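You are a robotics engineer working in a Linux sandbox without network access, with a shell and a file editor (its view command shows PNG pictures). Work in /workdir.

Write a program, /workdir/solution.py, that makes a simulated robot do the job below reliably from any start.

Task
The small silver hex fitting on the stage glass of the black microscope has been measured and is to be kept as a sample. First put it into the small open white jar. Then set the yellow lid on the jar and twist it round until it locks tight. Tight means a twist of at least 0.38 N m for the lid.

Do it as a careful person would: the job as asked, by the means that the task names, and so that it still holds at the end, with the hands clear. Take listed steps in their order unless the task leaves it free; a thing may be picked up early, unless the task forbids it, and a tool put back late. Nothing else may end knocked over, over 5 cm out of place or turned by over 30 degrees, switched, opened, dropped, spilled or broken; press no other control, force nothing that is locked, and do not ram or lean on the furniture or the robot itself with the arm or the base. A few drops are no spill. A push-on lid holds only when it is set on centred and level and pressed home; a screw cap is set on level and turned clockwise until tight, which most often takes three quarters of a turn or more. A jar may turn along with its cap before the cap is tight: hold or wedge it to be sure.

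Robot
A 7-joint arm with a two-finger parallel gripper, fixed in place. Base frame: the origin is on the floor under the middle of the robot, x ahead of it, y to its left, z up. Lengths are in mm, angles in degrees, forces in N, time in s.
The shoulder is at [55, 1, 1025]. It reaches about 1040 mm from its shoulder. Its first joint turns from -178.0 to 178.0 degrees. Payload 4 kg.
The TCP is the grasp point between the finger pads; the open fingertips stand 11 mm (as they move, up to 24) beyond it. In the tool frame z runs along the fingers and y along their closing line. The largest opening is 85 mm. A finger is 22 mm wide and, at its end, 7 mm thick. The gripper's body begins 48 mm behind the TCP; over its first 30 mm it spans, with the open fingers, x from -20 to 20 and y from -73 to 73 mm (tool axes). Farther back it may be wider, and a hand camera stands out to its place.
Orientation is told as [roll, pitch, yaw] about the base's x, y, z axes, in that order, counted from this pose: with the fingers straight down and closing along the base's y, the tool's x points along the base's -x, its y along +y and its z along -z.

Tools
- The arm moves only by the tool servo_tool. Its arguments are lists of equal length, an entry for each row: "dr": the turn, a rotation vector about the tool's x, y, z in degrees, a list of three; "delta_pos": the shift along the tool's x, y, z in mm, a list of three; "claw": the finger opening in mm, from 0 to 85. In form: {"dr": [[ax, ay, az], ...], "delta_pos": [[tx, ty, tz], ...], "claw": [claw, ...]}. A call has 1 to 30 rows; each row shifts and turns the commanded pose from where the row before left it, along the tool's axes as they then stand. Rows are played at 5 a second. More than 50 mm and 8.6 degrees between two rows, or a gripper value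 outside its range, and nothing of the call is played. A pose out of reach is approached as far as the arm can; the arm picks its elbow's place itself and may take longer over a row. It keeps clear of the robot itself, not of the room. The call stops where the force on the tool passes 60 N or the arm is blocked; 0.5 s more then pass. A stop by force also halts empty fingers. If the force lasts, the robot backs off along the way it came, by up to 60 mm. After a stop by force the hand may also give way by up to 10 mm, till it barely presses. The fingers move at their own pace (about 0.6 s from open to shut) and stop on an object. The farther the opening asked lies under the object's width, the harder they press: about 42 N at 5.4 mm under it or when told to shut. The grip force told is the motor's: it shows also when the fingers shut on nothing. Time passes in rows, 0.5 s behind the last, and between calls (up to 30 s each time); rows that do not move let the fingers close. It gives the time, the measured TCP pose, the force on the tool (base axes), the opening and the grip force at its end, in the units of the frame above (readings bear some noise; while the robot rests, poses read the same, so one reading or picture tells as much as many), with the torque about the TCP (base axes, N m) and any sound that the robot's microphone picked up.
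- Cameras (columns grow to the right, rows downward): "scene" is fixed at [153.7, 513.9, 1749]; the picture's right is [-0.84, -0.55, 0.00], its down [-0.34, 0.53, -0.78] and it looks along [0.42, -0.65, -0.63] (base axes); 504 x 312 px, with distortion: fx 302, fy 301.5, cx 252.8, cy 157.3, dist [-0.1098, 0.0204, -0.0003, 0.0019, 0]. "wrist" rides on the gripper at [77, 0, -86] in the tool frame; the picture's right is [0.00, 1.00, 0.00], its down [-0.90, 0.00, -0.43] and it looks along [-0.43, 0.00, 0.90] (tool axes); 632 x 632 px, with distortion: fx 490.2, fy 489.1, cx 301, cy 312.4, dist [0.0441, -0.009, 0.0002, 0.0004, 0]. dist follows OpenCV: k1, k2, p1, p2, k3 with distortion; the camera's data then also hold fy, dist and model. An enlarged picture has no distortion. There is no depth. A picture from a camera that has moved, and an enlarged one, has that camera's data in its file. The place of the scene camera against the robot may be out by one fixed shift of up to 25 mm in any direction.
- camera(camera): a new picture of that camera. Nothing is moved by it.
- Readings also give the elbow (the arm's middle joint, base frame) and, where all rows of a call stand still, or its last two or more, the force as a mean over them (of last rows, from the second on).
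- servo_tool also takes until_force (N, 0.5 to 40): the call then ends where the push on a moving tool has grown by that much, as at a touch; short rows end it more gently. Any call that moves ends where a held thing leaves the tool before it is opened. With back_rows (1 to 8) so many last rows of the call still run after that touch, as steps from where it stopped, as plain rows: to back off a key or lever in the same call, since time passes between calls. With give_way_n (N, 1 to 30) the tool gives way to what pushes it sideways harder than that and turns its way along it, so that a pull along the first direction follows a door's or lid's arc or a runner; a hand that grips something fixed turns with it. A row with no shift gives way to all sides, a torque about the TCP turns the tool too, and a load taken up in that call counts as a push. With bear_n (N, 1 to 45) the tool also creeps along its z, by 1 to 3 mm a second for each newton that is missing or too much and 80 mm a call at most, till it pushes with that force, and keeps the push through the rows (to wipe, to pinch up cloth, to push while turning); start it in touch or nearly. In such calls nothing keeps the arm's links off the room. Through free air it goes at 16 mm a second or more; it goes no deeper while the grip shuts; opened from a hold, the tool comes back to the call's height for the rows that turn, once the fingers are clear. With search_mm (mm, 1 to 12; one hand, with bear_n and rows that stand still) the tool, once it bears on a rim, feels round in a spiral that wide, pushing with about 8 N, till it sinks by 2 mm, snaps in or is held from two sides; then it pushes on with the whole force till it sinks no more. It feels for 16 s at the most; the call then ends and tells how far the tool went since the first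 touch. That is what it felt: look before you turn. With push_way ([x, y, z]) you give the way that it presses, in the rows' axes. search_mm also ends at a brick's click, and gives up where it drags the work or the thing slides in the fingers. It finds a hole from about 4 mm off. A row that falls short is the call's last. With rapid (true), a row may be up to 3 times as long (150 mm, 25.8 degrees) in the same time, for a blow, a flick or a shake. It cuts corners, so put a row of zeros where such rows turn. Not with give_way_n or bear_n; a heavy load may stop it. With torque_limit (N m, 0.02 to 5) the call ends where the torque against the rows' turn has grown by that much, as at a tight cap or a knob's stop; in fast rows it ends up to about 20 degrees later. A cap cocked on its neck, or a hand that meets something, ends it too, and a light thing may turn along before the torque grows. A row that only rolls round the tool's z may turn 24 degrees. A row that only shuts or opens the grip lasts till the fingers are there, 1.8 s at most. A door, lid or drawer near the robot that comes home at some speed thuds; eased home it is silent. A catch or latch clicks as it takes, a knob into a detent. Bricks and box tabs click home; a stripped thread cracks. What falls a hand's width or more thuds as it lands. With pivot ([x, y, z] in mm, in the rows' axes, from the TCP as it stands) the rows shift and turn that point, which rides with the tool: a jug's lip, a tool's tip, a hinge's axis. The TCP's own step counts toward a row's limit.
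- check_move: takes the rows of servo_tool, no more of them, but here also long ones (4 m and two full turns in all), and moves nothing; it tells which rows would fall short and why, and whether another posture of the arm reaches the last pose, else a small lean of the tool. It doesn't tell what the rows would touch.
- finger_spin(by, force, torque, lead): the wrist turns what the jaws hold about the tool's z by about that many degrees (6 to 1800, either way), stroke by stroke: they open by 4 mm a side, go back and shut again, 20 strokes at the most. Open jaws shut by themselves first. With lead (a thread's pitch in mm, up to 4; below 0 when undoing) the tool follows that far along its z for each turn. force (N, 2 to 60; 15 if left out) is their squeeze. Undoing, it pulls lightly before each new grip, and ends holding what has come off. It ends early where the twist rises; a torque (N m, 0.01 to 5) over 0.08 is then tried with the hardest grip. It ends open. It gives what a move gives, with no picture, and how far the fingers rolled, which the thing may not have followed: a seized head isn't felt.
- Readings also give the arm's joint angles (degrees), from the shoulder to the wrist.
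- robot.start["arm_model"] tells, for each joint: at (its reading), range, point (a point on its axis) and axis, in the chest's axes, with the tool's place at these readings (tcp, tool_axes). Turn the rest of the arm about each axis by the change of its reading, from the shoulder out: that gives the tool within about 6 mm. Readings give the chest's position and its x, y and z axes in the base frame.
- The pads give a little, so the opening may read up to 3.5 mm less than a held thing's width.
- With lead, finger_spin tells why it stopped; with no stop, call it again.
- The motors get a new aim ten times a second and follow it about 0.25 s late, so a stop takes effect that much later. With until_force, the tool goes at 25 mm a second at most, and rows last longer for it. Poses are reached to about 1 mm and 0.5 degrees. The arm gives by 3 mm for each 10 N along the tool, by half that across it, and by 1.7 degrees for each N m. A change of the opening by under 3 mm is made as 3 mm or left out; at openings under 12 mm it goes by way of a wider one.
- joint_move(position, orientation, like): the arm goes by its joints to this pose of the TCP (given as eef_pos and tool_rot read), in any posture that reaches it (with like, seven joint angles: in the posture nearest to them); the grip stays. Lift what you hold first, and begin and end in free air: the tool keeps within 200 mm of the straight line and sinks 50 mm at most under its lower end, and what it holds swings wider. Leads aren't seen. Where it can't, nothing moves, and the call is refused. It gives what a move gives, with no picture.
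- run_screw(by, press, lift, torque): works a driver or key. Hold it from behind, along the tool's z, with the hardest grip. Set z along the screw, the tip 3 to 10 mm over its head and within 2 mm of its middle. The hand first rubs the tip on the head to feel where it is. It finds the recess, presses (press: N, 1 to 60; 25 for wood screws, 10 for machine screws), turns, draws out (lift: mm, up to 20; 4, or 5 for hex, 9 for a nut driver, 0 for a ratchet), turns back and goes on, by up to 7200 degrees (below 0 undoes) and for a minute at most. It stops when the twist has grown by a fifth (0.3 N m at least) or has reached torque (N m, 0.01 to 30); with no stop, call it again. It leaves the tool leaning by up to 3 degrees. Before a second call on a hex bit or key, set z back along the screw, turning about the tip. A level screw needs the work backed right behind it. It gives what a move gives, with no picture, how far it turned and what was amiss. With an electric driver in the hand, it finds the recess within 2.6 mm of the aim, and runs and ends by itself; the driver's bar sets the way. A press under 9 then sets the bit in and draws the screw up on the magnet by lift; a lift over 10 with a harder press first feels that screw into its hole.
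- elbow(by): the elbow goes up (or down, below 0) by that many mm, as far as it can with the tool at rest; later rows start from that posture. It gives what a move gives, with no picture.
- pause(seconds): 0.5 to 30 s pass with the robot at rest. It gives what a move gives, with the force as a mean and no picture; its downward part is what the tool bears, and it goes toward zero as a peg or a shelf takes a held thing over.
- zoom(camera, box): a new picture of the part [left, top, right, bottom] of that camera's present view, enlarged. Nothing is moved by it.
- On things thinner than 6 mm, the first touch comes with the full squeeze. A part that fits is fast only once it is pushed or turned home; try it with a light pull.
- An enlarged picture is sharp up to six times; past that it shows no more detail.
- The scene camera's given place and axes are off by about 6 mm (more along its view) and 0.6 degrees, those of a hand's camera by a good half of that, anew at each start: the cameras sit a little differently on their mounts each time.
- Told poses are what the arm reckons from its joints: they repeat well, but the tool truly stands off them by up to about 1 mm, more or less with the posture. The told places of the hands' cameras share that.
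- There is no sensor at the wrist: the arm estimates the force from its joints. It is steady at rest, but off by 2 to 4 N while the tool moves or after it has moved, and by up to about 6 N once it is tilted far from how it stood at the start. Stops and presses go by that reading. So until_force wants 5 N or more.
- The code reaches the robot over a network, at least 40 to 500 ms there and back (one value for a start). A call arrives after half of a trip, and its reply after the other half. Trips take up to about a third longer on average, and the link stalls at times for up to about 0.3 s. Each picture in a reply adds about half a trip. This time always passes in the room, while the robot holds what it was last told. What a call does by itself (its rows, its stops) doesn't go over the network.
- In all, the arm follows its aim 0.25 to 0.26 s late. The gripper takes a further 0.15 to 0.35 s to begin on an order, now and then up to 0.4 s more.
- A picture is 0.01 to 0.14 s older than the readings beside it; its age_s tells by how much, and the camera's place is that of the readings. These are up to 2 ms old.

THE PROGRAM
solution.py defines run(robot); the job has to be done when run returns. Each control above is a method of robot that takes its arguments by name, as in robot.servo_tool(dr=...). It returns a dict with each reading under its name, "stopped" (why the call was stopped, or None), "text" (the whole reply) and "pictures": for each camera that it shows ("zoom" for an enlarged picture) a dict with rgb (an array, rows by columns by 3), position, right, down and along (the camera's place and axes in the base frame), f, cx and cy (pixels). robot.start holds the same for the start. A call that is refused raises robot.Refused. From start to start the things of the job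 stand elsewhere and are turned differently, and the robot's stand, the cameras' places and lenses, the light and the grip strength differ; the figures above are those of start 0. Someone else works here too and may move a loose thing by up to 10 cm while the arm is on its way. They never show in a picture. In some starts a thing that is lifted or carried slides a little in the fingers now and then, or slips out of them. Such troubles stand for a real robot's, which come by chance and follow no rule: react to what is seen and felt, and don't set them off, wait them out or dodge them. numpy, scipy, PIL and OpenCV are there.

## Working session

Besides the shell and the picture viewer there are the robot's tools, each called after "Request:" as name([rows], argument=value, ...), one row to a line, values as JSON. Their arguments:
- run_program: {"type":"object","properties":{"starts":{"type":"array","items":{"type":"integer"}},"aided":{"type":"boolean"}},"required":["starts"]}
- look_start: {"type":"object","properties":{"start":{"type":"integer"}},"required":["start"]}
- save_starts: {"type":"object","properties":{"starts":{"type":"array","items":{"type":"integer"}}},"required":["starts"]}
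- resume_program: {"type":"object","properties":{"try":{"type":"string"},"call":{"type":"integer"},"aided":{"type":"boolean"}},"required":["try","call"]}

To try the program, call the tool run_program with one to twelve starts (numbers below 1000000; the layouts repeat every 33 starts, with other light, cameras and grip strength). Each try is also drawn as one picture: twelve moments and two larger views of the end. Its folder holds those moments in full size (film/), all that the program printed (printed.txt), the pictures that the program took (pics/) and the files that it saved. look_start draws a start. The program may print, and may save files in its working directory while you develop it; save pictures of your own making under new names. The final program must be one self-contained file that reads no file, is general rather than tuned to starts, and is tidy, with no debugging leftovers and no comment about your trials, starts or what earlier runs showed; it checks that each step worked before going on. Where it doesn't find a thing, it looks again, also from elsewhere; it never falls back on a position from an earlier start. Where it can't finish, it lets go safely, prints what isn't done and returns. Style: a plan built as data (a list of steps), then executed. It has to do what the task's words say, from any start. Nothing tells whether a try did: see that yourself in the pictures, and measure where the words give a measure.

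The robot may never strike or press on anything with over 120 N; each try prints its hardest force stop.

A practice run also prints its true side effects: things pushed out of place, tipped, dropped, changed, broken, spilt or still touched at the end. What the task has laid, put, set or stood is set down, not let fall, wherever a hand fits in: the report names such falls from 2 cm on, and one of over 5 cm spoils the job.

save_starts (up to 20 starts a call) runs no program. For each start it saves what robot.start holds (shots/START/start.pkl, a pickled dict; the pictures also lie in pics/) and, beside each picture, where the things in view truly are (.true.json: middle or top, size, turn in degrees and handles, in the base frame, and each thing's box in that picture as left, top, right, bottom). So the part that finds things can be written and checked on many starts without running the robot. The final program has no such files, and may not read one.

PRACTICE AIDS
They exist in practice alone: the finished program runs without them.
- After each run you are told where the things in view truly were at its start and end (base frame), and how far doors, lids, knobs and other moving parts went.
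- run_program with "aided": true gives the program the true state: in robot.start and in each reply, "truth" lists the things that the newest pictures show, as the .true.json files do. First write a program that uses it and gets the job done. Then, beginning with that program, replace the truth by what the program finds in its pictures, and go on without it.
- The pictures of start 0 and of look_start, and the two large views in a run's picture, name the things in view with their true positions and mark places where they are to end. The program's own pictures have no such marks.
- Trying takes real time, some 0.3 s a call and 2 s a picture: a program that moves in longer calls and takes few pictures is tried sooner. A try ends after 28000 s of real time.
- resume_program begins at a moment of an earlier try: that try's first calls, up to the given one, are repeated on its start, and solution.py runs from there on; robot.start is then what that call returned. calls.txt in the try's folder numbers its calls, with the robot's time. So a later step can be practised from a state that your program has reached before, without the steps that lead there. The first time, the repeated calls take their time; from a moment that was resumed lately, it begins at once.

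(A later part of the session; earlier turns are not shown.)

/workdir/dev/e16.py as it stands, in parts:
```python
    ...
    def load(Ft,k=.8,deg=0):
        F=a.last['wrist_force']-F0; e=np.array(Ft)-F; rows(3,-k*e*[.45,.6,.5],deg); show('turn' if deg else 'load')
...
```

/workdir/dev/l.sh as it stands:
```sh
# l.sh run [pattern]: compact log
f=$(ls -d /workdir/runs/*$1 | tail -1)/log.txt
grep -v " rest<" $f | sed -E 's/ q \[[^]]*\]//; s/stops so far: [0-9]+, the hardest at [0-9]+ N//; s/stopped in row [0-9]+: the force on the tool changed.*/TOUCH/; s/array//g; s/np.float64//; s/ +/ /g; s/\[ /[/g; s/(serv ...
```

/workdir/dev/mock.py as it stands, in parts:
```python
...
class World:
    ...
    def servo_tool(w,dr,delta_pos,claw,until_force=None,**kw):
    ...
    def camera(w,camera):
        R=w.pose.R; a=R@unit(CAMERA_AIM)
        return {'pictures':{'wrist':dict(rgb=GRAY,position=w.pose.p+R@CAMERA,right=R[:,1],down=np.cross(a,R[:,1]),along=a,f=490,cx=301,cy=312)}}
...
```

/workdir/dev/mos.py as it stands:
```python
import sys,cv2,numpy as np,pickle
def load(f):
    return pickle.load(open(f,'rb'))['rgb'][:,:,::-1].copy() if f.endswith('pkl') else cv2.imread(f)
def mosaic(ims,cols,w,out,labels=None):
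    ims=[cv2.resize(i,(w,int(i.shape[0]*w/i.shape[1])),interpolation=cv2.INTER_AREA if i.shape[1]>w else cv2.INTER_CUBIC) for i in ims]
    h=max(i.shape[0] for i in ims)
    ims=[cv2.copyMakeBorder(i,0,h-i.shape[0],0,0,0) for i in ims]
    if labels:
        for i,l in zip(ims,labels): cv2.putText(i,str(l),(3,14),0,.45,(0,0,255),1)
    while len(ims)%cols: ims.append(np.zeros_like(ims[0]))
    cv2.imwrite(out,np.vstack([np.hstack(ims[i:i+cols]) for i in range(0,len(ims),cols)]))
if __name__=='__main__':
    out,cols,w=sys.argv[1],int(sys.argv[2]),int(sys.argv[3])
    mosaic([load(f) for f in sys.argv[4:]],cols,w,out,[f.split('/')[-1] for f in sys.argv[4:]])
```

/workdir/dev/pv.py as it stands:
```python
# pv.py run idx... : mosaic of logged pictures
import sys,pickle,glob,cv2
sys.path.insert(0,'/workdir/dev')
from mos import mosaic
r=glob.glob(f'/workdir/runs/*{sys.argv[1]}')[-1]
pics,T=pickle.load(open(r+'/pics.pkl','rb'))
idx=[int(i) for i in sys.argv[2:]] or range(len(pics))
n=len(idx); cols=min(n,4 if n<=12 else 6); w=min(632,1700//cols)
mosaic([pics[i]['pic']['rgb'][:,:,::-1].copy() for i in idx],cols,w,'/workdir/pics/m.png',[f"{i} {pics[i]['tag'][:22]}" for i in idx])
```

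View /workdir/pics/m.png

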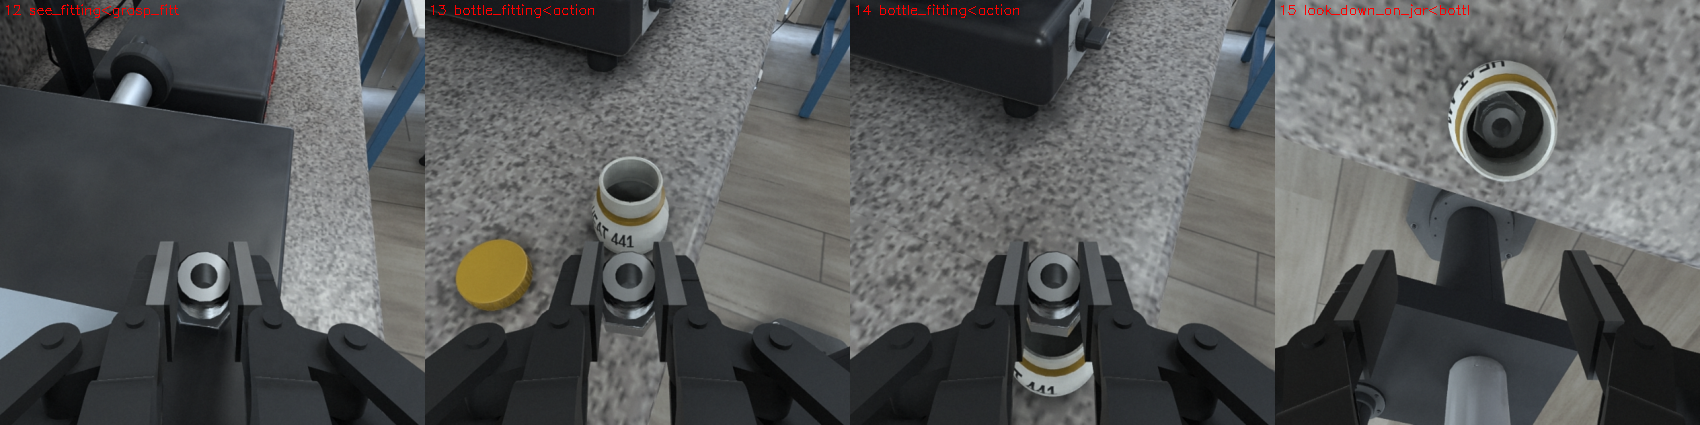

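```bash
cd /workdir && sh dev/l.sh 068_start2 "." 210 | awk '/STEP take the lid/{p=1} p{print} /STEP run the lid/{exit}' | sed -E 's/fit\[[^]]*\]y-?[0-9]+t[0-9]+ //' | head -90
```

```text
STEP take the lid call 101
102 t197 swing<go<take_lid [501. -371.5 1069.6] h-40.4 t9.9 r-0.2 F [0.5 2.2 0. ] Tz -0.14 g 62.0 0.2 
103 t199 swing<go<take_lid [542.7 -318.3 1010.9] h-17.9 t0.2 r0.2 F [1.8 0.6 1.1] Tz 0.01 g 62.0 0.0 
105 PIC 23 take_lid<action jar[474, -367, 943]y34t0 lid[569, -328, 921]y-135t0
 find_lid [570.4 -326.1 921.5] [0.79, 0.53] 0.0s
106 t202 move<take_lid<action [569.8 -326.8 971.2] h-18.0 t0.2 r-0.2 F [1.7 1.1 0.9] Tz -0.25 g 62.0 0.0 
107 t205 move<settle<take_lid [570.3 -326.2 936.7] h-17.5 t0.2 r-0.2 F [3.1 0.9 2.6] Tz 0.0 g 62.0 0.1 
108 t206 grip<take<take_lid [570.6 -325.8 936.4] h-17.5 t0.3 r0.2 F [2.6 -0.6 1.4] Tz -0.06 g 47.2 40.7 
109 t208 move<take_lid<action [570.7 -325.6 1002.6] h-17.5 t0.3 r0.2 F [2.4 -0.2 0.7] Tz -0.03 g 47.2 40.7 
STEP set the lid on the jar call 109
110 t212 move<go<set_lid_on [442.5 -396.8 1029.7] h42.6 t0.5 r0.3 F [2.5 -0.2 0.8] Tz -0.01 g 47.2 40.5 
112 PIC 24 set_lid_on<action jar[474, -367, 943]y34t0 lid[441, -399, 1014]y-75t0 REL -109
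 find_held_lid (([441.5, -397.9, 1008.3]), 'axis', ([1.5, 1.5])) [0.26] 0.2s
 find_jar [475.2 -362.8 972. ] [0.79] 0.0s
113 t215 move<set_lid_on<action [475.7 -361. 1012.6] h42.6 t2.1 r0.2 F [2.3 -2. -0.4] Tz -0.05 g 47.2 40.5 
115 PIC 25 set_lid_on<action jar[474, -367, 943]y34t0 lid[475, -363, 998]y-75t2 REL -109
 find_held_lid (([474.8, -361.9, 991.7]), 'axis', ([1.3, 1.1])) [0.34] 0.4s
116 t218 move<settle<set_lid_on [475.4 -362.8 1003.2] h42.5 t4.0 r0.3 F [2.9 0.8 0. ] Tz -0.08 g 47.2 40.7 
117 t220 feel<set_lid_on<action [475.7 -363. 996. ] h42.5 t3.9 r0.3 F [2.8 2.1 1.5] Tz -0.06 g 47.2 40.4 TOUCH
118 t238 set_lid_on<action [476.7 -365.2 995.1] h43.8 t3.2 r0.3 F [1.5 1.9 9.5] Tz -0.19 g 47.2 40.9 the tool went since the first touch: [1.1, -2.2, -0.6]
set the lid on the jar: the lid does not go over the jar's neck
119 t239 unload<recover [477.5 -365.1 992.5] h42.4 t3.6 r0.2 F [1.7 0.4 0.1] Tz -0.15 g 47.2 40.8 
120 t240 recover [477.6 -365. 992.9] h42.5 t3.6 r0.3 F [1.9 0.3 0.2] Tz -0.13 g 47.2 40.8 
121 t242 back_off<recover [477.7 -364.8 1022.7] h42.5 t3.6 r0.3 F [2.2 -0.3 -0.7] Tz -0.1 g 47.2 41.3 
STEP set the lid on the jar call 121
122 t244 move<go<set_lid_on [441.8 -393.3 1036.2] h42.4 t3.9 r0.0 F [4. 0.8 -0.1] Tz -0.02 g 47.2 41.1 
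124 PIC 26 set_lid_on<action jar[476, -367, 943]y32t0 lid[441, -395, 1021]y-75t3 REL -107
 find_held_lid (([442.5, -392.8, 1016.2]), 'axis', ([0.2, -0.2])) [0.41] 0.4s
 find_jar [478. -362.8 972. ] [0.79] 0.1s
125 t248 move<set_lid_on<action [477.9 -363.2 1011.7] h42.4 t3.9 r0.4 F [2.8 1.1 -1. ] Tz -0.05 g 47.2 40.9 
127 PIC 27 set_lid_on<action jar[476, -367, 943]y32t0 lid[477, -365, 997]y-75t3 REL -107
 find_held_lid (([477.9, -363.7, 991.2]), 'axis', ([-0.2, 0.1])) [0.34] 0.3s
128 t250 move<settle<set_lid_on [478.8 -362.4 1003. ] h42.4 t3.9 r0.4 F [4. 2.8 0. ] Tz -0.05 g 47.2 40.5 
129 t253 feel<set_lid_on<action [478.7 -362.9 995.7] h42.4 t3.9 r0.4 F [2.9 1.6 -0.1] Tz -0.02 g 47.2 40.9 TOUCH
130 t270 set_lid_on<action [480.1 -362.8 994.9] h43.2 t3.4 r0.4 F [2.4 2.4 8.3] Tz -0.15 g 47.2 40.5 the tool went since the first touch: [1.5, 0.0, -0.5]
set the lid on the jar: the lid does not go over the jar's neck
131 t271 unload<recover [481.3 -363.5 995.2] h42.2 t3.9 r0.1 F [3.1 2.4 4.7] Tz -0.07 g 47.2 40.9 
132 t272 unload<recover [481.8 -363. 995.3] h42.2 t3.8 r0.1 F [2.4 1.1 2.4] Tz 0.01 g 47.2 41.1 
133 t274 recover [482.2 -362.8 995.2] h42.3 t3.8 r0.1 F [2.8 1. 2.6] Tz 0.03 g 47.2 41.0 
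134 t276 back_off<recover [482.2 -362.6 1024.7] h42.3 t4.0 r0.1 F [3.4 -0.2 -2. ] Tz 0.03 g 47.2 41.2 
STEP set the lid on the jar call 134
135 t277 move<go<set_lid_on [445.1 -393.2 1035.7] h42.3 t3.6 r0.1 F [3.3 2.5 0.2] Tz -0.2 g 47.2 40.6 
137 PIC 28 set_lid_on<action jar[479, -367, 943]y31t0 lid[444, -395, 1020]y-75t2 REL -106
 find_held_lid (([445.2, -393.1, 1014.7]), 'axis', ([0.2, 0.1])) [0.38] 0.4s
 find_jar [480.9 -362.5 972. ] [0.8] 0.1s
138 t281 move<set_lid_on<action [481. -362. 1012.3] h42.4 t3.8 r0.4 F [2.8 0.1 0.3] Tz 0.04 g 47.2 40.8 
140 PIC 29 set_lid_on<action jar[479, -367, 943]y31t0 lid[480, -364, 997]y-75t2 REL -106
 find_held_lid (([480.9, -362.5, 991.9]), 'axis', ([1.3, 1.5])) [0.35] 0.4s
141 t284 move<settle<set_lid_on [480.2 -362.4 1002.5] h42.3 t5.6 r0.2 F [2.3 0.5 1.3] Tz -0.1 g 47.2 40.8 
142 t286 feel<set_lid_on<action [480.4 -363.2 996. ] h42.3 t5.6 r0.2 F [2.3 0. 1.1] Tz -0.05 g 47.2 40.5 TOUCH
143 t303 set_lid_on<action [479.8 -363.1 994.9] h41.3 t5.7 r0.6 F [2.6 -0.7 8.8] Tz -0.13 g 47.2 40.3 the tool went since the first touch: [-0.6, 0.5, -0.5]
set the lid on the jar: the lid does not go over the jar's neck
144 t304 unload<recover [479.8 -362.8 994.7] h41.8 t5.5 r0.4 F [2.5 -0.4 4.8] Tz -0.1 g 47.2 40.0 
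145 t306 recover [480. -362.7 994.7] h41.8 t5.5 r0.4 F [2.8 -0.4 4.8] Tz -0.09 g 47.2 41.2 
146 t308 back_off<recover [479.9 -361.4 1022.9] h41.8 t5.7 r0.1 F [2.9 2.4 -2.2] Tz -0.12 g 47.2 40.7 
STEP set the lid on the jar call 146
147 t309 move<go<set_lid_on [447.3 -393.7 1035.1] h41.8 t5.9 r0.2 F [1.4 1.7 -0.5] Tz 0.17 g 47.2 40.6 
149 PIC 30 set_lid_on<action jar[481, -365, 943]y28t0 lid[447, -395, 1020]y-76t3 REL -104
 find_held_lid (([447.8, -393.1, 1014.7]), 'axis', ([-0.1, -0.1])) [0.38] 0.3s
 find_jar [482.7 -360.7 972. ] [0.8] 0.1s
150 t313 move<set_lid_on<action [481.6 -360.9 1011.5] h41.8 t5.9 r0.2 F [3. 0.2 -0.7] Tz 0.06 g 47.2 41.1 
152 PIC 31 set_lid_on<action jar[481, -365, 943]y28t0 lid[481, -362, 996]y-76t3 REL -104
 find_held_lid (([482.1, -360.8, 991. ]), 'axis', ([-0.1, -0.1])) [0.33] 0.3s
153 t316 move<settle<set_lid_on [482.5 -361.1 1003.3] h41.8 t5.9 r0.2 F [4.4 0.9 0.5] Tz 0.0 g 47.2 41.0 
154 t318 feel<set_lid_on<action [481.8 -361.4 995.8] h41.8 t5.9 r0.2 F [3.1 1.9 1.9] Tz 0.11 g 47.2 40.8 TOUCH
155 t335 set_lid_on<action [483.3 -359.9 995. ] h42.2 t5.5 r0.6 F [0.4 0.9 8.3] Tz -0.19 g 47.2 40.9 the tool went since the first touch: [1.1, 1.6, -0.5]
set the lid on the jar: the lid does not go over the jar's neck
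156 t336 unload<recover [484.2 -360.2 995. ] h41.2 t5.3 r0.2 F [0.9 0.5 4.6] Tz 0.01 g 47.2 40.5 
157 t338 recover [484.4 -360. 995. ] h41.3 t5.3 r0.3 F [1.2 0.6 4.4] Tz 0.02 g 47.2 40.7 
158 t340 back_off<recover [483.7 -359.5 1022.5] h41.3 t5.5 r0.1 F [2.3 0.1 -0.8] Tz -0.04 g 46.8 40.0 
STEP set the lid on the jar call 158
159 t342 move<go<set_lid_on [449.2 -390.4 1035.2] h41.0 t5.9 r0.2 F [3.4 1.7 -0.1] Tz -0.01 g 46.8 40.4 
161 PIC 32 set_lid_on<action jar[483, -363, 943]y29t0 lid[449, -392, 1022]y-81t3 REL -110
 find_held_lid (([449.4, -390.2, 1016.8]), 'axis', ([-0. , -0.1])) [0.34] 0.2s
 find_jar [484.5 -358.9 972. ] [0.79] 0.0s
162 t345 move<set_lid_on<action [483.8 -358.3 1010. ] h41.0 t5.9 r0.1 F [1.8 0.8 -0.5] Tz 0.04 g 46.8 39.5 
164 PIC 33 set_lid_on<action jar[483, -363, 943]y29t0 lid[483, -360, 997]y-81t3 REL -110
 find_held_lid (([483.9, -358.5, 991.3]), 'axis', ([-0. , -0.1])) [0.37] 0.2s
165 t348 move<settle<set_lid_on [484.7 -359.7 1000.8] h40.9 t5.8 r0.5 F [3.6 0.1 1. ] Tz 0.12 g 46.8 40.0 
166 t350 feel<set_lid_on<action [484.6 -360. 993.7] h40.9 t5.7 r0.6 F [4.1 1.1 2.8] Tz -0.05 g 46.8 40.2 TOUCH
167 t367 set_lid_on<action [486.8 -358.9 984.6] h40.3 t4.6 r0.1 F [2.4 1.5 -0.3] Tz 0.0 g 46.8 40.2 the tool went since the first touch: [2.3, 1.2, -8.8] stopped in row 3: it sank and bears again, or is held fr
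STEP run the lid down its thread call 167
```

```bash
cd /workdir && python dev/pv.py 068_start2 23 24 25 26; sh dev/l.sh 068_start2 "mount_error|find_jar|find_lid|PIC" 200 | sed -E 's/fit\[[^]]*\]y-?[0-9]+t[0-9]+ //' | head -50
```

```text
4 PIC 0 find_microscope<action jar[424, -482, 943]y18t0
7 PIC 1 find_microscope<action jar[424, -482, 943]y18t0
10 PIC 2 find_microscope<action jar[424, -482, 943]y18t0
13 PIC 3 survey_counter<action jar[424, -482, 943]y18t0 lid[569, -328, 921]y-135t0
16 PIC 4 survey_counter<action jar[424, -482, 943]y18t0 lid[569, -328, 921]y-135t0
19 PIC 5 survey_counter<action jar[424, -482, 943]y18t0 lid[569, -328, 921]y-135t0
22 PIC 6 survey_counter<action jar[424, -482, 943]y18t0 lid[569, -328, 921]y-135t0
25 PIC 7 survey_counter<action jar[424, -482, 943]y18t0 lid[569, -328, 921]y-135t0
 mount_error [3.7 -3.5 -1.6 -0.3 -0.5 0.4] [10.0, 1757.0, 0.66, -1.42, -0.35, 0.38, -1.57, -2.95] 0.7s
 find_lid [566.2 -326.8 921.5] [0.77, 0.54] 0.0s
 find_jar None [0.1] 0.6s
 find_jar None [0.18] 0.5s
 find_jar None [0.29] 0.5s
 find_jar [424.6 -477.2 972. ] [0.8] 0.4s
29 PIC 8 carry_jar<move_jar<make_room<action jar[424, -482, 943]y18t0 lid[569, -328, 921]y-135t0
 find_jar [423.5 -480.2 972. ] [0.79] 0.1s
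32 PIC 9 carry_jar<move_jar<make_room<action jar[424, -482, 943]y18t0 lid[569, -328, 921]y-135t0
 find_jar [422.3 -480.1 972. ] [0.79] 0.1s
42 PIC 10 seek<locate_jar<action jar[518, -490, 943]y19t0 lid[569, -328, 921]y-135t0
 find_jar None [0.23] 0.5s
45 PIC 11 seek<locate_jar<action jar[518, -490, 943]y19t0 lid[569, -328, 921]y-135t0
 find_jar [519.2 -487. 972. ] [0.8] 0.4s
49 PIC 12 carry_jar<move_jar<make_room<action jar[518, -490, 943]y19t0 lid[569, -328, 921]y-135t0
 find_jar [518.3 -487.8 972. ] [0.8] 0.1s
52 PIC 13 carry_jar<move_jar<make_room<action jar[518, -490, 943]y19t0 lid[569, -328, 921]y-135t0
 find_jar [518.3 -488.6 972. ] [0.73] 0.1s
61 PIC 14 set_jar_down<move_jar<make_room<action jar[461, -380, 943]y19t0 lid[569, -328, 921]y-135t0
 find_jar [461.2 -379.7 972. ] [0.72] 0.1s
67 PIC 15 seek<locate_fitting<action jar[461, -380, 943]y19t0
71 PIC 16 grasp_fitting<take_fitting<action jar[461, -380, 943]y19t0
76 PIC 17 see_fitting<grasp_fitting<take_fitting<action jar[461, -380, 943]y19t0
81 PIC 18 bottle_fitting<action jar[461, -380, 943]y19t0 lid[569, -328, 921]y-135t0
 find_jar [460. -378.2 972. ] [0.8] 0.1s
84 PIC 19 bottle_fitting<action jar[461, -380, 943]y19t0 lid[569, -328, 921]y-135t0
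92 PIC 20 look_down_on_jar<bottle_fitting<action jar[474, -367, 943]y34t0 lid[569, -328, 921]y-135t0
 find_jar [475.2 -365.6 972. ] [0.79] 0.1s
97 PIC 21 seek<locate_jar<action jar[474, -367, 943]y34t0 lid[569, -328, 921]y-135t0
 find_jar [472.3 -366.1 972. ] [0.8] 0.5s
101 PIC 22 look_down_on_jar<locate_fitting<action jar[474, -367, 943]y34t0 lid[569, -328, 921]y-135t0
 find_jar [475.3 -365.7 972. ] [0.79] 0.1s
105 PIC 23 take_lid<action jar[474, -367, 943]y34t0 lid[569, -328, 921]y-135t0
 find_lid [570.4 -326.1 921.5] [0.79, 0.53] 0.0s
112 PIC 24 set_lid_on<action jar[474, -367, 943]y34t0 lid[441, -399, 1014]y-75t0 REL -109
 find_jar [475.2 -362.8 972. ] [0.79] 0.0s
115 PIC 25 set_lid_on<action jar[474, -367, 943]y34t0 lid[475, -363, 998]y-75t2 REL -109
124 PIC 26 set_lid_on<action jar[476, -367, 943]y32t0 lid[441, -395, 1021]y-75t3 REL -107
 find_jar [478. -362.8 972. ] [0.79] 0.1s
127 PIC 27 set_lid_on<action jar[476, -367, 943]y32t0 lid[477, -365, 997]y-75t3 REL -107
137 PIC 28 set_lid_on<action jar[479, -367, 943]y31t0 lid[444, -395, 1020]y-75t2 REL -106
 find_jar [480.9 -362.5 972. ] [0.8] 0.1s
```

View /workdir/pics/m.png

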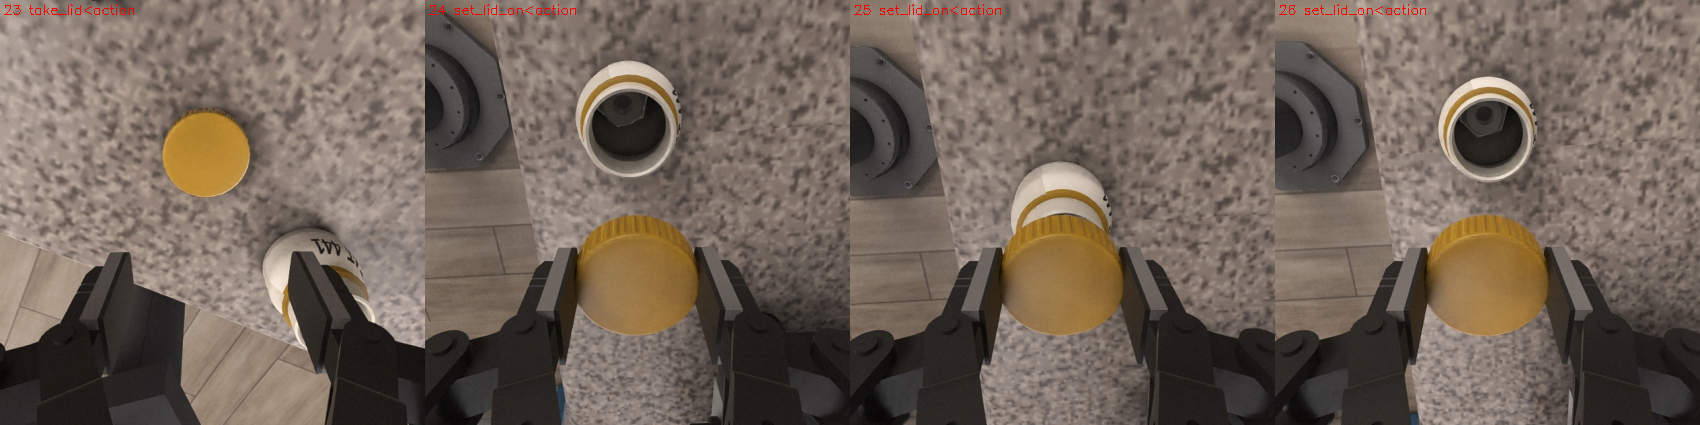

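```bash
cd /workdir && sh dev/l.sh 068_start4 "." 210 | awk '/STEP take the fitting/{p=1} p{print} /STEP take the lid/{exit}' | sed -E 's/ lid\[[^]]*\]y-?[0-9]+t[0-9]+//' | head -60;  sh dev/l.sh 068_start4 "mount_error"
```

```text
STEP take the fitting call 44
45 t95 grip<grasp_fitting<take_fitting [649.6 -162.2 1241.9] h-45.4 t65.0 r0.1 F [2.3 -0.2 -2.4] Tz -0.3 g 38.4 0.1 
46 t98 swing<go<grasp_fitting [719.4 -153.3 1203.1] h-67.0 t59.8 r0.2 F [1.8 -0.5 -1.1] Tz -0.07 g 38.4 0.1 
48 PIC 11 grasp_fitting<take_fitting<action fit[743, -209, 1155]y-68t0 jar[621, 133, 943]y-35t0
 find_fitting (([742.9, -209.8, 1155. ]), 'axis', ([0., 0.])) [0.78, 0.0] 0.4s
49 t101 move<grasp_fitting<take_fitting [727.9 -174.9 1190. ] h-67.1 t60.1 r-0.3 F [2.4 1. 0.2] Tz -0.32 g 38.4 0.0 
50 t103 move<settle<grasp_fitting [738.1 -197.6 1176.2] h-67.2 t60.2 r0.2 F [2.3 0.6 -1.1] Tz -0.28 g 38.4 0.0 
51 t105 grip<take<grasp_fitting [738.1 -197.2 1176.3] h-67.2 t60.2 r0.1 F [2. 0.3 -0.9] Tz -0.25 g 20.5 20.8 
53 PIC 12 see_fitting<grasp_fitting<take_fitting<action fit[743, -209, 1155]y-68t0 jar[621, 133, 943]y-35t0
 find_fitting (([741.9, -209.8, 1155. ]), 'axis', ([0., 0.])) [0.51, 0.0] 0.4s
54 t108 move<grasp_fitting<take_fitting [738.3 -197.2 1180.9] h-67.1 t60.2 r0.2 F [2.3 0.8 -3.6] Tz -0.37 g 20.5 21.1 
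55 t109 move<grasp_fitting<take_fitting [721.3 -157.4 1206.1] h-67.1 t60.2 r0.2 F [1.5 -0.2 -0.8] Tz -0.17 g 20.5 20.5 
STEP put the fitting into the jar call 55
56 t114 move<go<bottle_fitting [581.4 228.9 1033.4] h-67.0 t60.2 r0.0 F [2.2 -1.3 -0.8] Tz -0.15 g 20.1 20.8 
58 PIC 13 bottle_fitting<action fit[586, 218, 1012]y-76t1 jar[621, 133, 943]y-35t0
 find_jar [619.9 133.1 972. ] [0.77] 0.1s
59 t118 move<settle<bottle_fitting [616.2 145. 1024.1] h-66.9 t60.2 r0.0 F [2.6 1.8 -2.7] Tz -0.49 g 20.1 21.0 
61 PIC 14 bottle_fitting<action fit[620, 135, 1002]y-76t1 jar[621, 133, 943]y-35t0
 jar_shows True [0.71] 0.0s
62 t123 feel<bottle_fitting<action [615.8 145.9 1008.1] h-67.0 t60.2 r0.0 F [2.8 -0.6 0. ] Tz -0.37 g 20.1 21.4 TOUCH
64 PIC 15 see_fitting<bottle_fitting<action fit[620, 135, 987]y-76t1 jar[621, 133, 943]y-35t0
 find_fitting None [0.43, 0.0] 0.3s
put the fitting into the jar: the fitting met the jar's rim
65 t126 recover [615.8 146. 1008.1] h-66.9 t60.2 r0.0 F [2.9 -0.6 -0.2] Tz -0.38 g 20.1 21.3 
66 t128 back_off<recover [615.6 145.9 1038.2] h-67.0 t60.2 r-0.0 F [2.8 -0.6 -3.7] Tz -0.43 g 19.8 20.5 
STEP put the fitting into the jar call 66
67 t131 move<go<bottle_fitting [581.1 228.8 1032.5] h-66.8 t59.9 r0.3 F [2.4 0.4 -2.1] Tz -0.25 g 19.8 20.8 
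69 PIC 16 bottle_fitting<action fit[585, 219, 1008]y-80t3 jar[621, 133, 943]y-35t0
 find_jar [620.3 132.9 972. ] [0.72] 0.1s
70 t135 move<settle<bottle_fitting [616.1 145.4 1025. ] h-66.9 t60.1 r0.2 F [1.9 -0.6 -1.3] Tz -0.13 g 19.8 21.5 
72 PIC 17 bottle_fitting<action fit[620, 136, 996]y-81t2 jar[621, 133, 943]y-35t0
 jar_shows True [0.72] 0.0s
73 t140 feel<bottle_fitting<action [616. 144.8 994.9] h-66.9 t60.2 r0.3 F [3.4 0.6 0.2] Tz -0.28 g 19.8 20.8 
74 t141 grip<bottle_fitting<action [616. 144.8 995. ] h-66.9 t60.2 r0.3 F [3.5 0.5 0.9] Tz -0.29 g 32.7 0.2 
75 t144 move<bottle_fitting<action [615.8 145. 1066. ] h-67.0 t60.2 r0.3 F [2. -0.9 -2.7] Tz -0.34 g 32.7 0.1 
76 t145 grip<look_down_on_jar<bottle_fitting [615.8 145. 1065.7] h-66.9 t60.2 r0.3 F [1.9 -0.7 -2.6] Tz -0.33 g 61.9 0.0 
77 t150 swing<go<look_down_on_jar [568.2 88.3 1069.5] h-35.2 t10.1 r0.1 F [0. 0.4 0.1] Tz 0.06 g 61.9 0.1 
78 t153 swing<go<look_down_on_jar [576.6 123.2 1030.5] h13.3 t0.1 r0.0 F [-0.6 0. 0.8] Tz 0.06 g 61.9 0.0 
80 PIC 18 look_down_on_jar<bottle_fitting<action fit[601, 161, 933]y-142t0 jar[605, 160, 943]y-31t0
 find_jar None [0.27] 0.1s
put the fitting into the jar: the jar is not where it was
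81 t157 recover [576.5 122.8 1030.2] h13.2 t0.1 r0.0 F [-0.6 0.1 0.8] Tz 0.05 g 61.6 0.0 
STEP find the jar call 81
82 t158 grip<seek<locate_jar [576.5 122.9 1030.2] h13.2 t0.1 r0.0 F [-0.6 0.3 0.8] Tz 0.05 g 85.1 0.1 
83 t161 swing<go<seek [617.2 133.5 1075.9] h-11.7 t14.9 r0.0 F [-0.1 0.4 -1.1] Tz -0.05 g 85.1 0.0 
85 PIC 19 seek<locate_jar<action fit[601, 161, 933]y-142t0 jar[605, 160, 943]y-31t0
 find_jar [605.7 159.7 972. ] [0.79] 0.6s
STEP find the fitting call 85
86 t164 grip<look_down_on_jar<locate_fitting [617.1 133.4 1075.9] h-11.6 t14.9 r-0.0 F [-0.1 0.5 -1.3] Tz -0.05 g 62.3 0.1 
87 t167 swing<go<look_down_on_jar [562.7 147.1 1030.2] h16.4 t0.2 r-0.2 F [1.6 0.7 1. ] Tz -0.02 g 62.3 0.0 
89 PIC 20 look_down_on_jar<locate_fitting<action fit[601, 161, 933]y-142t0 jar[605, 160, 943]y-31t0
 find_jar [605.8 160.1 972. ] [0.79] 0.0s
 jar_is_filled True [0.14] 0.0s
STEP take the lid call 89
 mount_error [-0. -1.4 3.2 0.2 -0.2 0.1] [10.0, 1667.0, 0.2, -0.01, -0.34, 0.44, -0.24, -0.71] 0.7s
```

```bash
cd /workdir && grep -A45 "STEP wedge the jar" runs/068_start2/log.txt | grep -v " rest<" | sed -E 's/fit\[[^]]*\]y-?[0-9]+t[0-9]+ //; s/ +/ /g; s/stops so far.*//' | cut -c1-230 | awk '!s[$0]++' | sed -n 1,75p
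```

```text
STEP wedge the jar call 187
188 t406 servo grip<carry_jar<wedge_jar [ 490. -364. 1050.] h171.7 t0.1 r0.1 F [ 1.3 1. -1.3] Tz 0.09 g 59.2 0.1 q [ -40 36 0 55 0 89 -148] 
189 t417 joint swing<go<carry_jar [ 454.1 -353.3 1085.1] h-21.1 t29.8 r0.0 F [ 0.7 0.4 -0.4] Tz -0.22 g 59.2 0.0 q [-50 12 0 94 -19 50 38] 
191 PIC 34 carry_jar<wedge_jar<action | jar[492, -367, 943]y-128t0 lid[492, -367, 968]y-121t0 REL 7
 find_lid [ 492.6 -364.7 968.5] [0.8, 0.69] 0.0s
192 t422 servo move<carry_jar<wedge_jar [ 453.9 -353. 1033.9] h-20.6 t30.0 r0.3 F [2.3 0.9 1. ] Tz -0.19 g 59.2 0.0 q [-51 14 -1 101 -22 41 43] 
194 PIC 35 carry_jar<wedge_jar<action | jar[492, -367, 943]y-128t0 lid[492, -367, 968]y-121t0 REL 7
 find_lid [ 493.2 -365.1 968.5] [0.8, 0.7] 0.0s
195 t427 servo move<settle<carry_jar [ 487.3 -362.6 983.2] h-21.1 t30.2 r-0.2 F [0.7 0.8 0.4] Tz -0.09 g 59.2 0.0 q [-49 21 -2 101 -24 33 44] 
196 t428 servo grip<take<carry_jar [ 487.2 -362.7 983.5] h-21.1 t30.3 r-0.2 F [0.8 1. 2.8] Tz -0.08 g 46.4 40.8 q [-49 21 -2 101 -24 32 44] 
197 t430 servo move<carry_jar<wedge_jar [ 487.1 -362.3 994.2] h-21.1 t30.2 r-0.2 F [ 2.6 4.2 -2.3] Tz -0.21 g 46.4 41.0 q [-48 20 -1 100 -23 35 42] 
198 t432 servo move<carry_jar<wedge_jar [ 372.2 -440.5 996.5] h-32.8 t30.2 r-0.3 F [3.4 3.2 0. ] Tz -0.61 g 8.4 3.3 q [-62 18 2 103 -28 36 50] stopped in row 8: the held thing left the tool; the commanded pose is now the measured 
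wedge the jar: the arm did not get there (stopped in row 8: the held thing left the tool; the commanded pose is now the measured one)
199 t434 servo recover [ 372.2 -440.4 996.9] h-32.8 t30.1 r-0.2 F [ 2.6 2.2 -1.1] Tz -0.33 g 0.0 31.2 q [-61 18 2 103 -27 36 50] 
STEP find the jar call 199
200 t435 servo grip<seek<locate_jar [ 372.2 -440.4 996.9] h-32.8 t30.1 r-0.2 F [ 2.5 2.1 -1.1] Tz -0.33 g 84.8 0.1 q [-61 18 2 103 -27 36 50] 
201 t438 joint swing<go<seek [ 375.5 -442.9 1075.4] h-19.3 t15.1 r-0.3 F [ 2.9 1.5 -0.2] Tz -0.07 g 84.8 0.0 q [-59 24 2 73 -12 72 44] 
203 PIC 36 seek<locate_jar<action | jar[399, -460, 943]y-104t0 lid[399, -460, 968]y-97t0 REL 7
 find_lid [ 401.8 -457.5 968.5] [0.79, 0.65] 0.0s
STEP wedge the jar call 203
204 t442 servo grip<carry_jar<wedge_jar [ 375. -443.4 1075.3] h-19.3 t14.8 r0.1 F [2.8 1.6 0.1] Tz -0.09 g 60.0 0.1 q [-59 24 2 73 -11 72 44] 
205 t444 joint swing<go<carry_jar [ 370.8 -437.5 1085. ] h-32.9 t29.8 r-0.2 F [ 2.7 2. -1.3] Tz -0.31 g 60.0 0.1 q [-61 13 2 92 -20 51 40] 
207 PIC 37 carry_jar<wedge_jar<action | jar[399, -460, 943]y-104t0 lid[399, -460, 968]y-97t0 REL 7
 find_lid [ 401.1 -458. 968.5] [0.8, 0.69] 0.0s
208 t449 servo move<carry_jar<wedge_jar [ 370.5 -437.8 1033.9] h-33.0 t30.2 r0.1 F [ 3.3 -0.1 1.6] Tz -0.2 g 60.0 0.0 q [-62 15 1 99 -23 41 45] 
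210 PIC 38 carry_jar<wedge_jar<action | jar[399, -460, 943]y-104t0 lid[399, -460, 968]y-97t0 REL 7
 find_lid [ 401.4 -458.5 968.5] [0.8, 0.68] 0.0s
211 t454 servo move<settle<carry_jar [ 395.2 -454.7 982.6] h-32.9 t30.2 r0.0 F [1.4 1.1 0.3] Tz -0.02 g 60.0 0.0 q [-61 22 0 100 -25 34 46] 
212 t456 servo grip<take<carry_jar [ 395.3 -454.6 983. ] h-33.0 t30.2 r0.1 F [1.4 1.2 0.2] Tz -0.07 g 47.2 40.1 q [-61 22 0 100 -25 34 46] 
213 t457 servo move<carry_jar<wedge_jar [ 395.7 -454.5 995.1] h-32.9 t30.2 r0.1 F [ 2.8 1.5 -1.7] Tz -0.23 g 47.6 0.1 q [-61 21 0 99 -24 36 45] 
214 t460 servo move<carry_jar<wedge_jar [ 282.9 -567.1 994.9] h-56.9 t30.4 r0.1 F [ 1.3 4.3 12.9] Tz -0.19 g 45.6 40.1 q [-64 25 12 93 -24 36 33] 
215 t461 servo move<carry_jar<wedge_jar [ 283.3 -567.6 994.7] h-57.0 t30.6 r0.3 F [ 1.7 4.8 21.3] Tz -0.33 g 45.6 40.3 q [-64 25 12 93 -24 35 33] 
wedge the jar: the arm did not get there (out of reach)
216 t463 servo unload<recover [ 283.2 -567.1 994.9] h-57.0 t30.5 r0.3 F [2.6 0.3 9.8] Tz -0.35 g 45.6 40.3 q [-64 25 12 93 -23 35 33] 
217 t464 servo unload<recover [ 283.8 -565.9 994.8] h-57.1 t30.0 r0.3 F [1. 0.3 5.6] Tz -0.39 g 45.6 40.6 q [-64 25 13 93 -23 36 32] 
218 t466 servo recover [ 284. -565.5 994.8] h-57.1 t29.9 r0.3 F [1.1 1. 5.8] Tz -0.39 g 45.6 39.7 q [-64 25 13 92 -23 36 32] 
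219 t467 servo feel<let_go<recover [ 283.7 -564.6 995. ] h-57.1 t30.0 r0.3 F [1.3 1.4 1.1] Tz -0.44 g 45.6 40.3 q [-64 25 13 93 -23 36 32] stopped in row 4: the force on the tool changed by as much as was asked; the commanded pose
220 t468 servo grip<release<let_go [ 284.8 -564.1 994.5] h-57.0 t29.4 r-0.2 F [1.2 0.6 0.8] Tz -0.19 g 62.0 0.0 q [-64 25 13 92 -23 37 32] 
221 t472 servo back_off<let_go<recover [ 271.4 -543. 1048.7] h-57.0 t29.5 r-0.2 F [2.6 1.5 0.2] Tz -0.33 g 62.0 0.1 q [-62 19 15 91 -20 44 29] 
STEP find the jar call 221
222 t473 servo grip<seek<locate_jar [ 271.1 -542.9 1048.4] h-57.0 t29.5 r-0.2 F [2.8 1.5 0.7] Tz -0.23 g 85.2 0.1 q [-63 19 15 91 -20 44 29] 
223 t476 joint swing<go<seek [ 286.3 -568.2 1075.7] h-78.5 t15.1 r0.0 F [ 2.2 0.7 -1.2] Tz -0.08 g 85.2 0.0 q [-67 31 0 60 3 74 -12] 
225 PIC 39 seek<locate_jar<action | jar[281, -560, 943]y-117t0 lid[281, -560, 968]y-110t0 REL 7
 find_lid [ 283.1 -561.2 968.5] [0.8, 0.51] 0.0s
STEP wedge the jar call 225
226 t480 servo grip<carry_jar<wedge_jar [ 286.5 -568. 1075.8] h-78.5 t15.1 r0.0 F [ 2.2 0.7 -1.3] Tz -0.08 g 60.0 0.1 q [-67 31 0 60 3 74 -12] 
227 t484 joint swing<go<carry_jar [ 254.2 -537.8 1085. ] h-39.0 t30.1 r-0.1 F [ 2.1 2.2 -1.8] Tz -0.43 g 60.0 0.2 q [-80 19 0 83 -24 56 51] 
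229 PIC 40 carry_jar<wedge_jar<action | jar[281, -560, 943]y-117t0 lid[281, -560, 968]y-110t0 REL 7
 find_lid [ 283.7 -558.8 968.5] [0.8, 0.67] 0.0s
230 t489 servo move<carry_jar<wedge_jar [ 254.1 -538.1 1034.9] h-39.0 t30.0 r-0.1 F [ 2.4 0.7 -0.5] Tz -0.1 g 60.0 0.1 q [-81 22 0 90 -26 49 56] 
232 PIC 41 carry_jar<wedge_jar<action | jar[281, -560, 943]y-117t0 lid[281, -560, 968]y-110t0 REL 7
 find_lid [ 283.8 -559.7 968.5] [0.8, 0.68] 0.0s
233 t494 servo move<settle<carry_jar [ 279.1 -554.8 982.2] h-38.7 t29.9 r0.2 F [1.9 1.5 0.6] Tz -0.35 g 60.0 0.0 q [-79 27 -2 91 -27 41 57] 
234 t496 servo grip<take<carry_jar [ 278.9 -554.9 982.7] h-38.7 t29.9 r0.2 F [1.9 1.8 0.7] Tz -0.34 g 46.8 40.7 q [-79 27 -2 91 -27 41 57] 
235 t497 servo move<carry_jar<wedge_jar [ 279.1 -555.5 994.1] h-38.7 t29.9 r0.2 F [ 1.2 0. -3.4] Tz 0.05 g 46.8 40.3 q [-79 26 -1 90 -27 43 56] 
236 t499 servo move<carry_jar<wedge_jar [ 283. -566.1 987.2] h-56.8 t30.2 r0.3 F [ 1.1 0.5 -0.2] Tz -0.22 g 46.8 40.9 q [-66 25 9 94 -21 34 32] 
237 t502 servo feel<wedge_jar<action [ 294.2 -578.5 987. ] h-56.8 t29.9 r0.4 F [ 3.4 0.3 -0.3] Tz -0.14 g 47.2 0.1 q [-65 27 10 90 -21 35 30] stopped in row 11: the force on the tool changed by as much as was asked; the commanded 
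238 t503 servo feel<set_jar_down<wedge_jar [ 293.8 -578.5 987. ] h-56.9 t30.1 r0.2 F [2.8 0.2 0.4] Tz -0.17 g 47.2 34.8 q [-65 27 9 90 -21 35 30] stopped in row 4: the force on the tool changed by as much as was asked; the command
239 t505 servo grip<release<set_jar_down [ 294.7 -578. 986.8] h-56.8 t30.1 r0.2 F [ 1.8 -0.5 -0.2] Tz -0.19 g 62.0 0.1 q [-65 27 10 90 -21 35 30] 
240 t506 servo move<set_jar_down<wedge_jar [ 278.2 -552.1 1039. ] h-56.9 t30.1 r0.3 F [ 1.4 0.3 -0.7] Tz -0.05 g 62.0 0.1 q [-65 21 11 90 -19 42 28] 
242 PIC 42 set_jar_down<wedge_jar<action | jar[295, -583, 943]y-136t0 lid[295, -583, 968]y-129t0 REL 7
 find_lid [ 297. -582.2 968.5] [0.79, 0.65] 0.0s
243 t509 servo move<set_jar_down<wedge_jar [ 277.5 -553.1 1088.5] h-56.9 t30.1 r0.3 F [ 1.4 1.5 -1.2] Tz -0.33 g 62.0 0.1 q [-64 19 13 84 -17 50 25] 
STEP twist the lid tight call 243
244 t510 servo grip<tighten_lid<action [ 277.5 -553. 1088.3] h-56.9 t30.1 r0.3 F [ 1.4 1.4 -1.2] Tz -0.33 g 62.0 0.0 q [-64 19 13 84 -17 50 25] 
245 t518 joint swing<go<tighten_lid [ 317.4 -507.5 1110. ] h-141.6 t40.0 r-23.5 F [2.2 0. 1.9] Tz -0.37 g 62.0 0.1 q [ -43 21 3 82 39 63 -118] 
246 t520 joint swing<go<tighten_lid [ 317.7 -507.3 1040. ] h-141.7 t40.3 r-23.8 F [1.6 0.7 2. ] Tz -0.1 g 62.0 0.1 q [ -42 24 4 92 44 54 -127] 
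248 PIC 43 tighten_lid<action | jar[295, -583, 943]y-136t0 lid[295, -583, 968]y-129t0 REL 7
 find_lid [ 293.3 -579.2 968.5] [0.8, 0.63] 0.0s
249 t523 servo grip<tighten_lid<action [ 317.7 -507.3 1040.4] h-141.7 t40.2 r-23.8 F [1.6 0.6 2. ] Tz -0.1 g 0.0 30.5 q [ -42 24 3 92 44 54 -127] 
250 t526 servo move<settle<tighten_lid [ 300.9 -541.1 1000.7] h-141.3 t39.9 r-23.4 F [3.2 2.6 0.6] Tz -0.3 g 0.0 30.5 q [ -46 28 5 93 45 46 -127] 
252 t530 servo feel<tighten_lid<action [ 301.2 -540.7 988.2] h-141.2 t40.1 r-23.6 F [3. 2. 5.6] Tz -0.4 g 0.0 30.0 q [ -45 28 6 94 46 45 -129] 
twist the lid tight: the fingers did not meet the lid's edge
253 t531 servo unload<recover [ 302.3 -539.8 988. ] h-141.2 t39.9 r-23.4 F [1.6 0.7 1.6] Tz -0.26 g 0.0 30.8 q [ -45 29 6 94 46 45 -128] 
254 t533 servo recover [ 302.2 -540. 988.2] h-141.2 t39.9 r-23.4 F [1.9 0.6 1.4] Tz -0.25 g 0.0 30.3 q [ -45 29 6 94 46 45 -128] 
```

```bash
cd /workdir && cat dev/res.py; sed -n 72,77p runs/068_start4/calls.txt | cut -c1-250; cat > dev/r1.py <<'E'

def run(robot):
    import pickle
    np.set_printoptions(precision=1, suppress=True)
    class R: start=dict(pickle.load(open('/workdir/shots/4/start.pkl','rb'))) if 0 else None
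    def show(tag):
        r=robot.camera(camera='wrist'); print(tag,[(t['name'][:4],t['centre'],t.get('tilt'),t.get('yaw')) for t in r['truth'] if t['name'][:3] in('hex','yel')])
    def rows(d,claw,n=1):
        r=robot.servo_tool(dr=[[0,0,0]]*n,delta_pos=[d]*n,claw=[claw]*n); print(r['t'],r['eef_pos'],r['finger_gap'],r['wrist_force'],r.get('sound'))
    show('before')
    rows([0,0,0],32); show('open')
    rows([0,0,0],32,3); show('wait')
    rows([8.66,0,-5],32,7); show('up')
E
cat src/a_geom.py dev/r1.py > solution.py
```

```text
# res.py run call : build solution.py that resumes at the plan step that began after that call
import sys,pickle,glob,base64,subprocess
r=glob.glob(f'/workdir/runs/*{sys.argv[1]}')[-1]; S=pickle.load(open(r+'/states.pkl','rb'))
if len(sys.argv)<3: print({k:v['step'] for k,v in S.items()}); sys.exit()
st=S[int(sys.argv[2])]; st['n']=int(sys.argv[2])
open('/workdir/dev/state.py','w').write(f"\nSTATE = {base64.b64encode(pickle.dumps(st))!r}\n")
subprocess.run(['sh','/workdir/dev/mk.sh','dev/harness.py','dev/state.py']+sys.argv[3:])
72 136.1 s camera
73 140.0 s servo_tool
74 141.4 s servo_tool
75 143.8 s servo_tool
76 145.2 s servo_tool
77 149.7 s joint_move
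```

Request:
resume_program(try="068_start4", call=73, aided=true)

```text
start 4: the program ran to its end; ended at 147 s after 7 calls; force stops 0; side effects: none; picture: runs/069_start4/film.png
truly, at the start (base frame, mm): hex fitting middle [743.0, -209.0, 1155.0], turned -68.0 degrees; yellow-lidded specimen jar middle [738.0, 131.0, 943.0], turned -35.0 degrees; measuring microscope lamp dial middle [591.0, -140.0, 978.0], turned to 180.0 degrees (shut 0.0, open 180.0); lid middle [550.0, 256.0, 921.0], turned -90.0 degrees
truly, at the end (base frame, mm): hex fitting middle [604.0, 155.0, 933.0], turned -94.0 degrees; yellow-lidded specimen jar middle [602.0, 154.0, 943.0], turned -28.0 degrees; lid middle [550.0, 256.0, 921.0], turned -90.0 degrees; measuring microscope lamp dial middle [591.0, -140.0, 978.0], turned to 180.0 degrees (shut 0.0, open 180.0); third counter unit shallow drawer middle [680.0, 105.0, 766.0], slid to 0.0 (shut 0.0, open 394.0); instrument case middle [900.0, 176.0, 944.0], turned -90.0 degrees; micrometer case middle [650.0, 456.0, 926.0], turned -90.0 degrees; outside micrometer middle [650.0, 451.0, 935.0], turned -90.0 degrees; instrument case middle [850.0, 376.0, 927.0], turned -93.0 degrees; measuring microscope cross slide middle [739.0, -250.0, 1062.0], slid to 0.0 (shut -20.0, open 20.0); measuring microscope stage middle [740.0, -251.0, 1114.0], slid to 0.0 (shut -20.0, open 20.0)
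truly, parts that move: measuring microscope lamp dial turns from 0 (shut) to 180 (open) degrees: 180 at the start, 180 to 180 on the way, 180 at the end; measuring microscope head slides from 0 (shut) to 40 (open) mm: 10 at the start, 10 to 10 on the way, 10 at the end; measuring microscope stage slides from -20 (shut) to 20 (open) mm: 0 at the start, 0 to 0 on the way, 0 at the end; measuring microscope cross slide slides from -20 (shut) to 20 (open) mm: 0 at the start, 0 to 0 on the way, 0 at the end; third counter unit shallow drawer slides from 0 (shut) to 394 (open) mm: 0 at the start, 0 to 0 on the way, 0 at the end; digital indicator data button slides from 0 (shut) to 3 (open) mm: -0 at the start, -0 to -0 on the way, -0 at the end; measuring microscope side feed screw turns from -3600 (shut) to 3600 (open) degrees: 0 at the start, 0 to 0 on the way, 0 at the end; fourth counter unit shallow drawer slides from 0 (shut) to 394 (open) mm: 0 at the start, 0 to 0 on the way, 0 at the end
before [('hex ', [619.0, 138.0, 967.0], 13, -82.0), ('yell', [619.0, 140.0, 943.0], 0, -37.0)]
141.9 [616.1, 144.6, 995.3] 31.9 [3.5, 0.7, 0.8] None
open [('hex ', [604.0, 155.0, 933.0], 0, -94.0), ('yell', [602.0, 154.0, 943.0], 0, -28.0)]
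143.7 [616.1, 144.6, 995.2] 31.9 [3.5, 0.6, 0.8] None
wait [('hex ', [604.0, 155.0, 933.0], 0, -94.0), ('yell', [602.0, 154.0, 943.0], 0, -28.0)]
146.3 [615.8, 144.9, 1065.4] 31.5 [2.3, 0.8, -1.9] None
up [('hex ', [604.0, 155.0, 933.0], 0, -94.0), ('yell', [602.0, 154.0, 943.0], 0, -28.0)]
```

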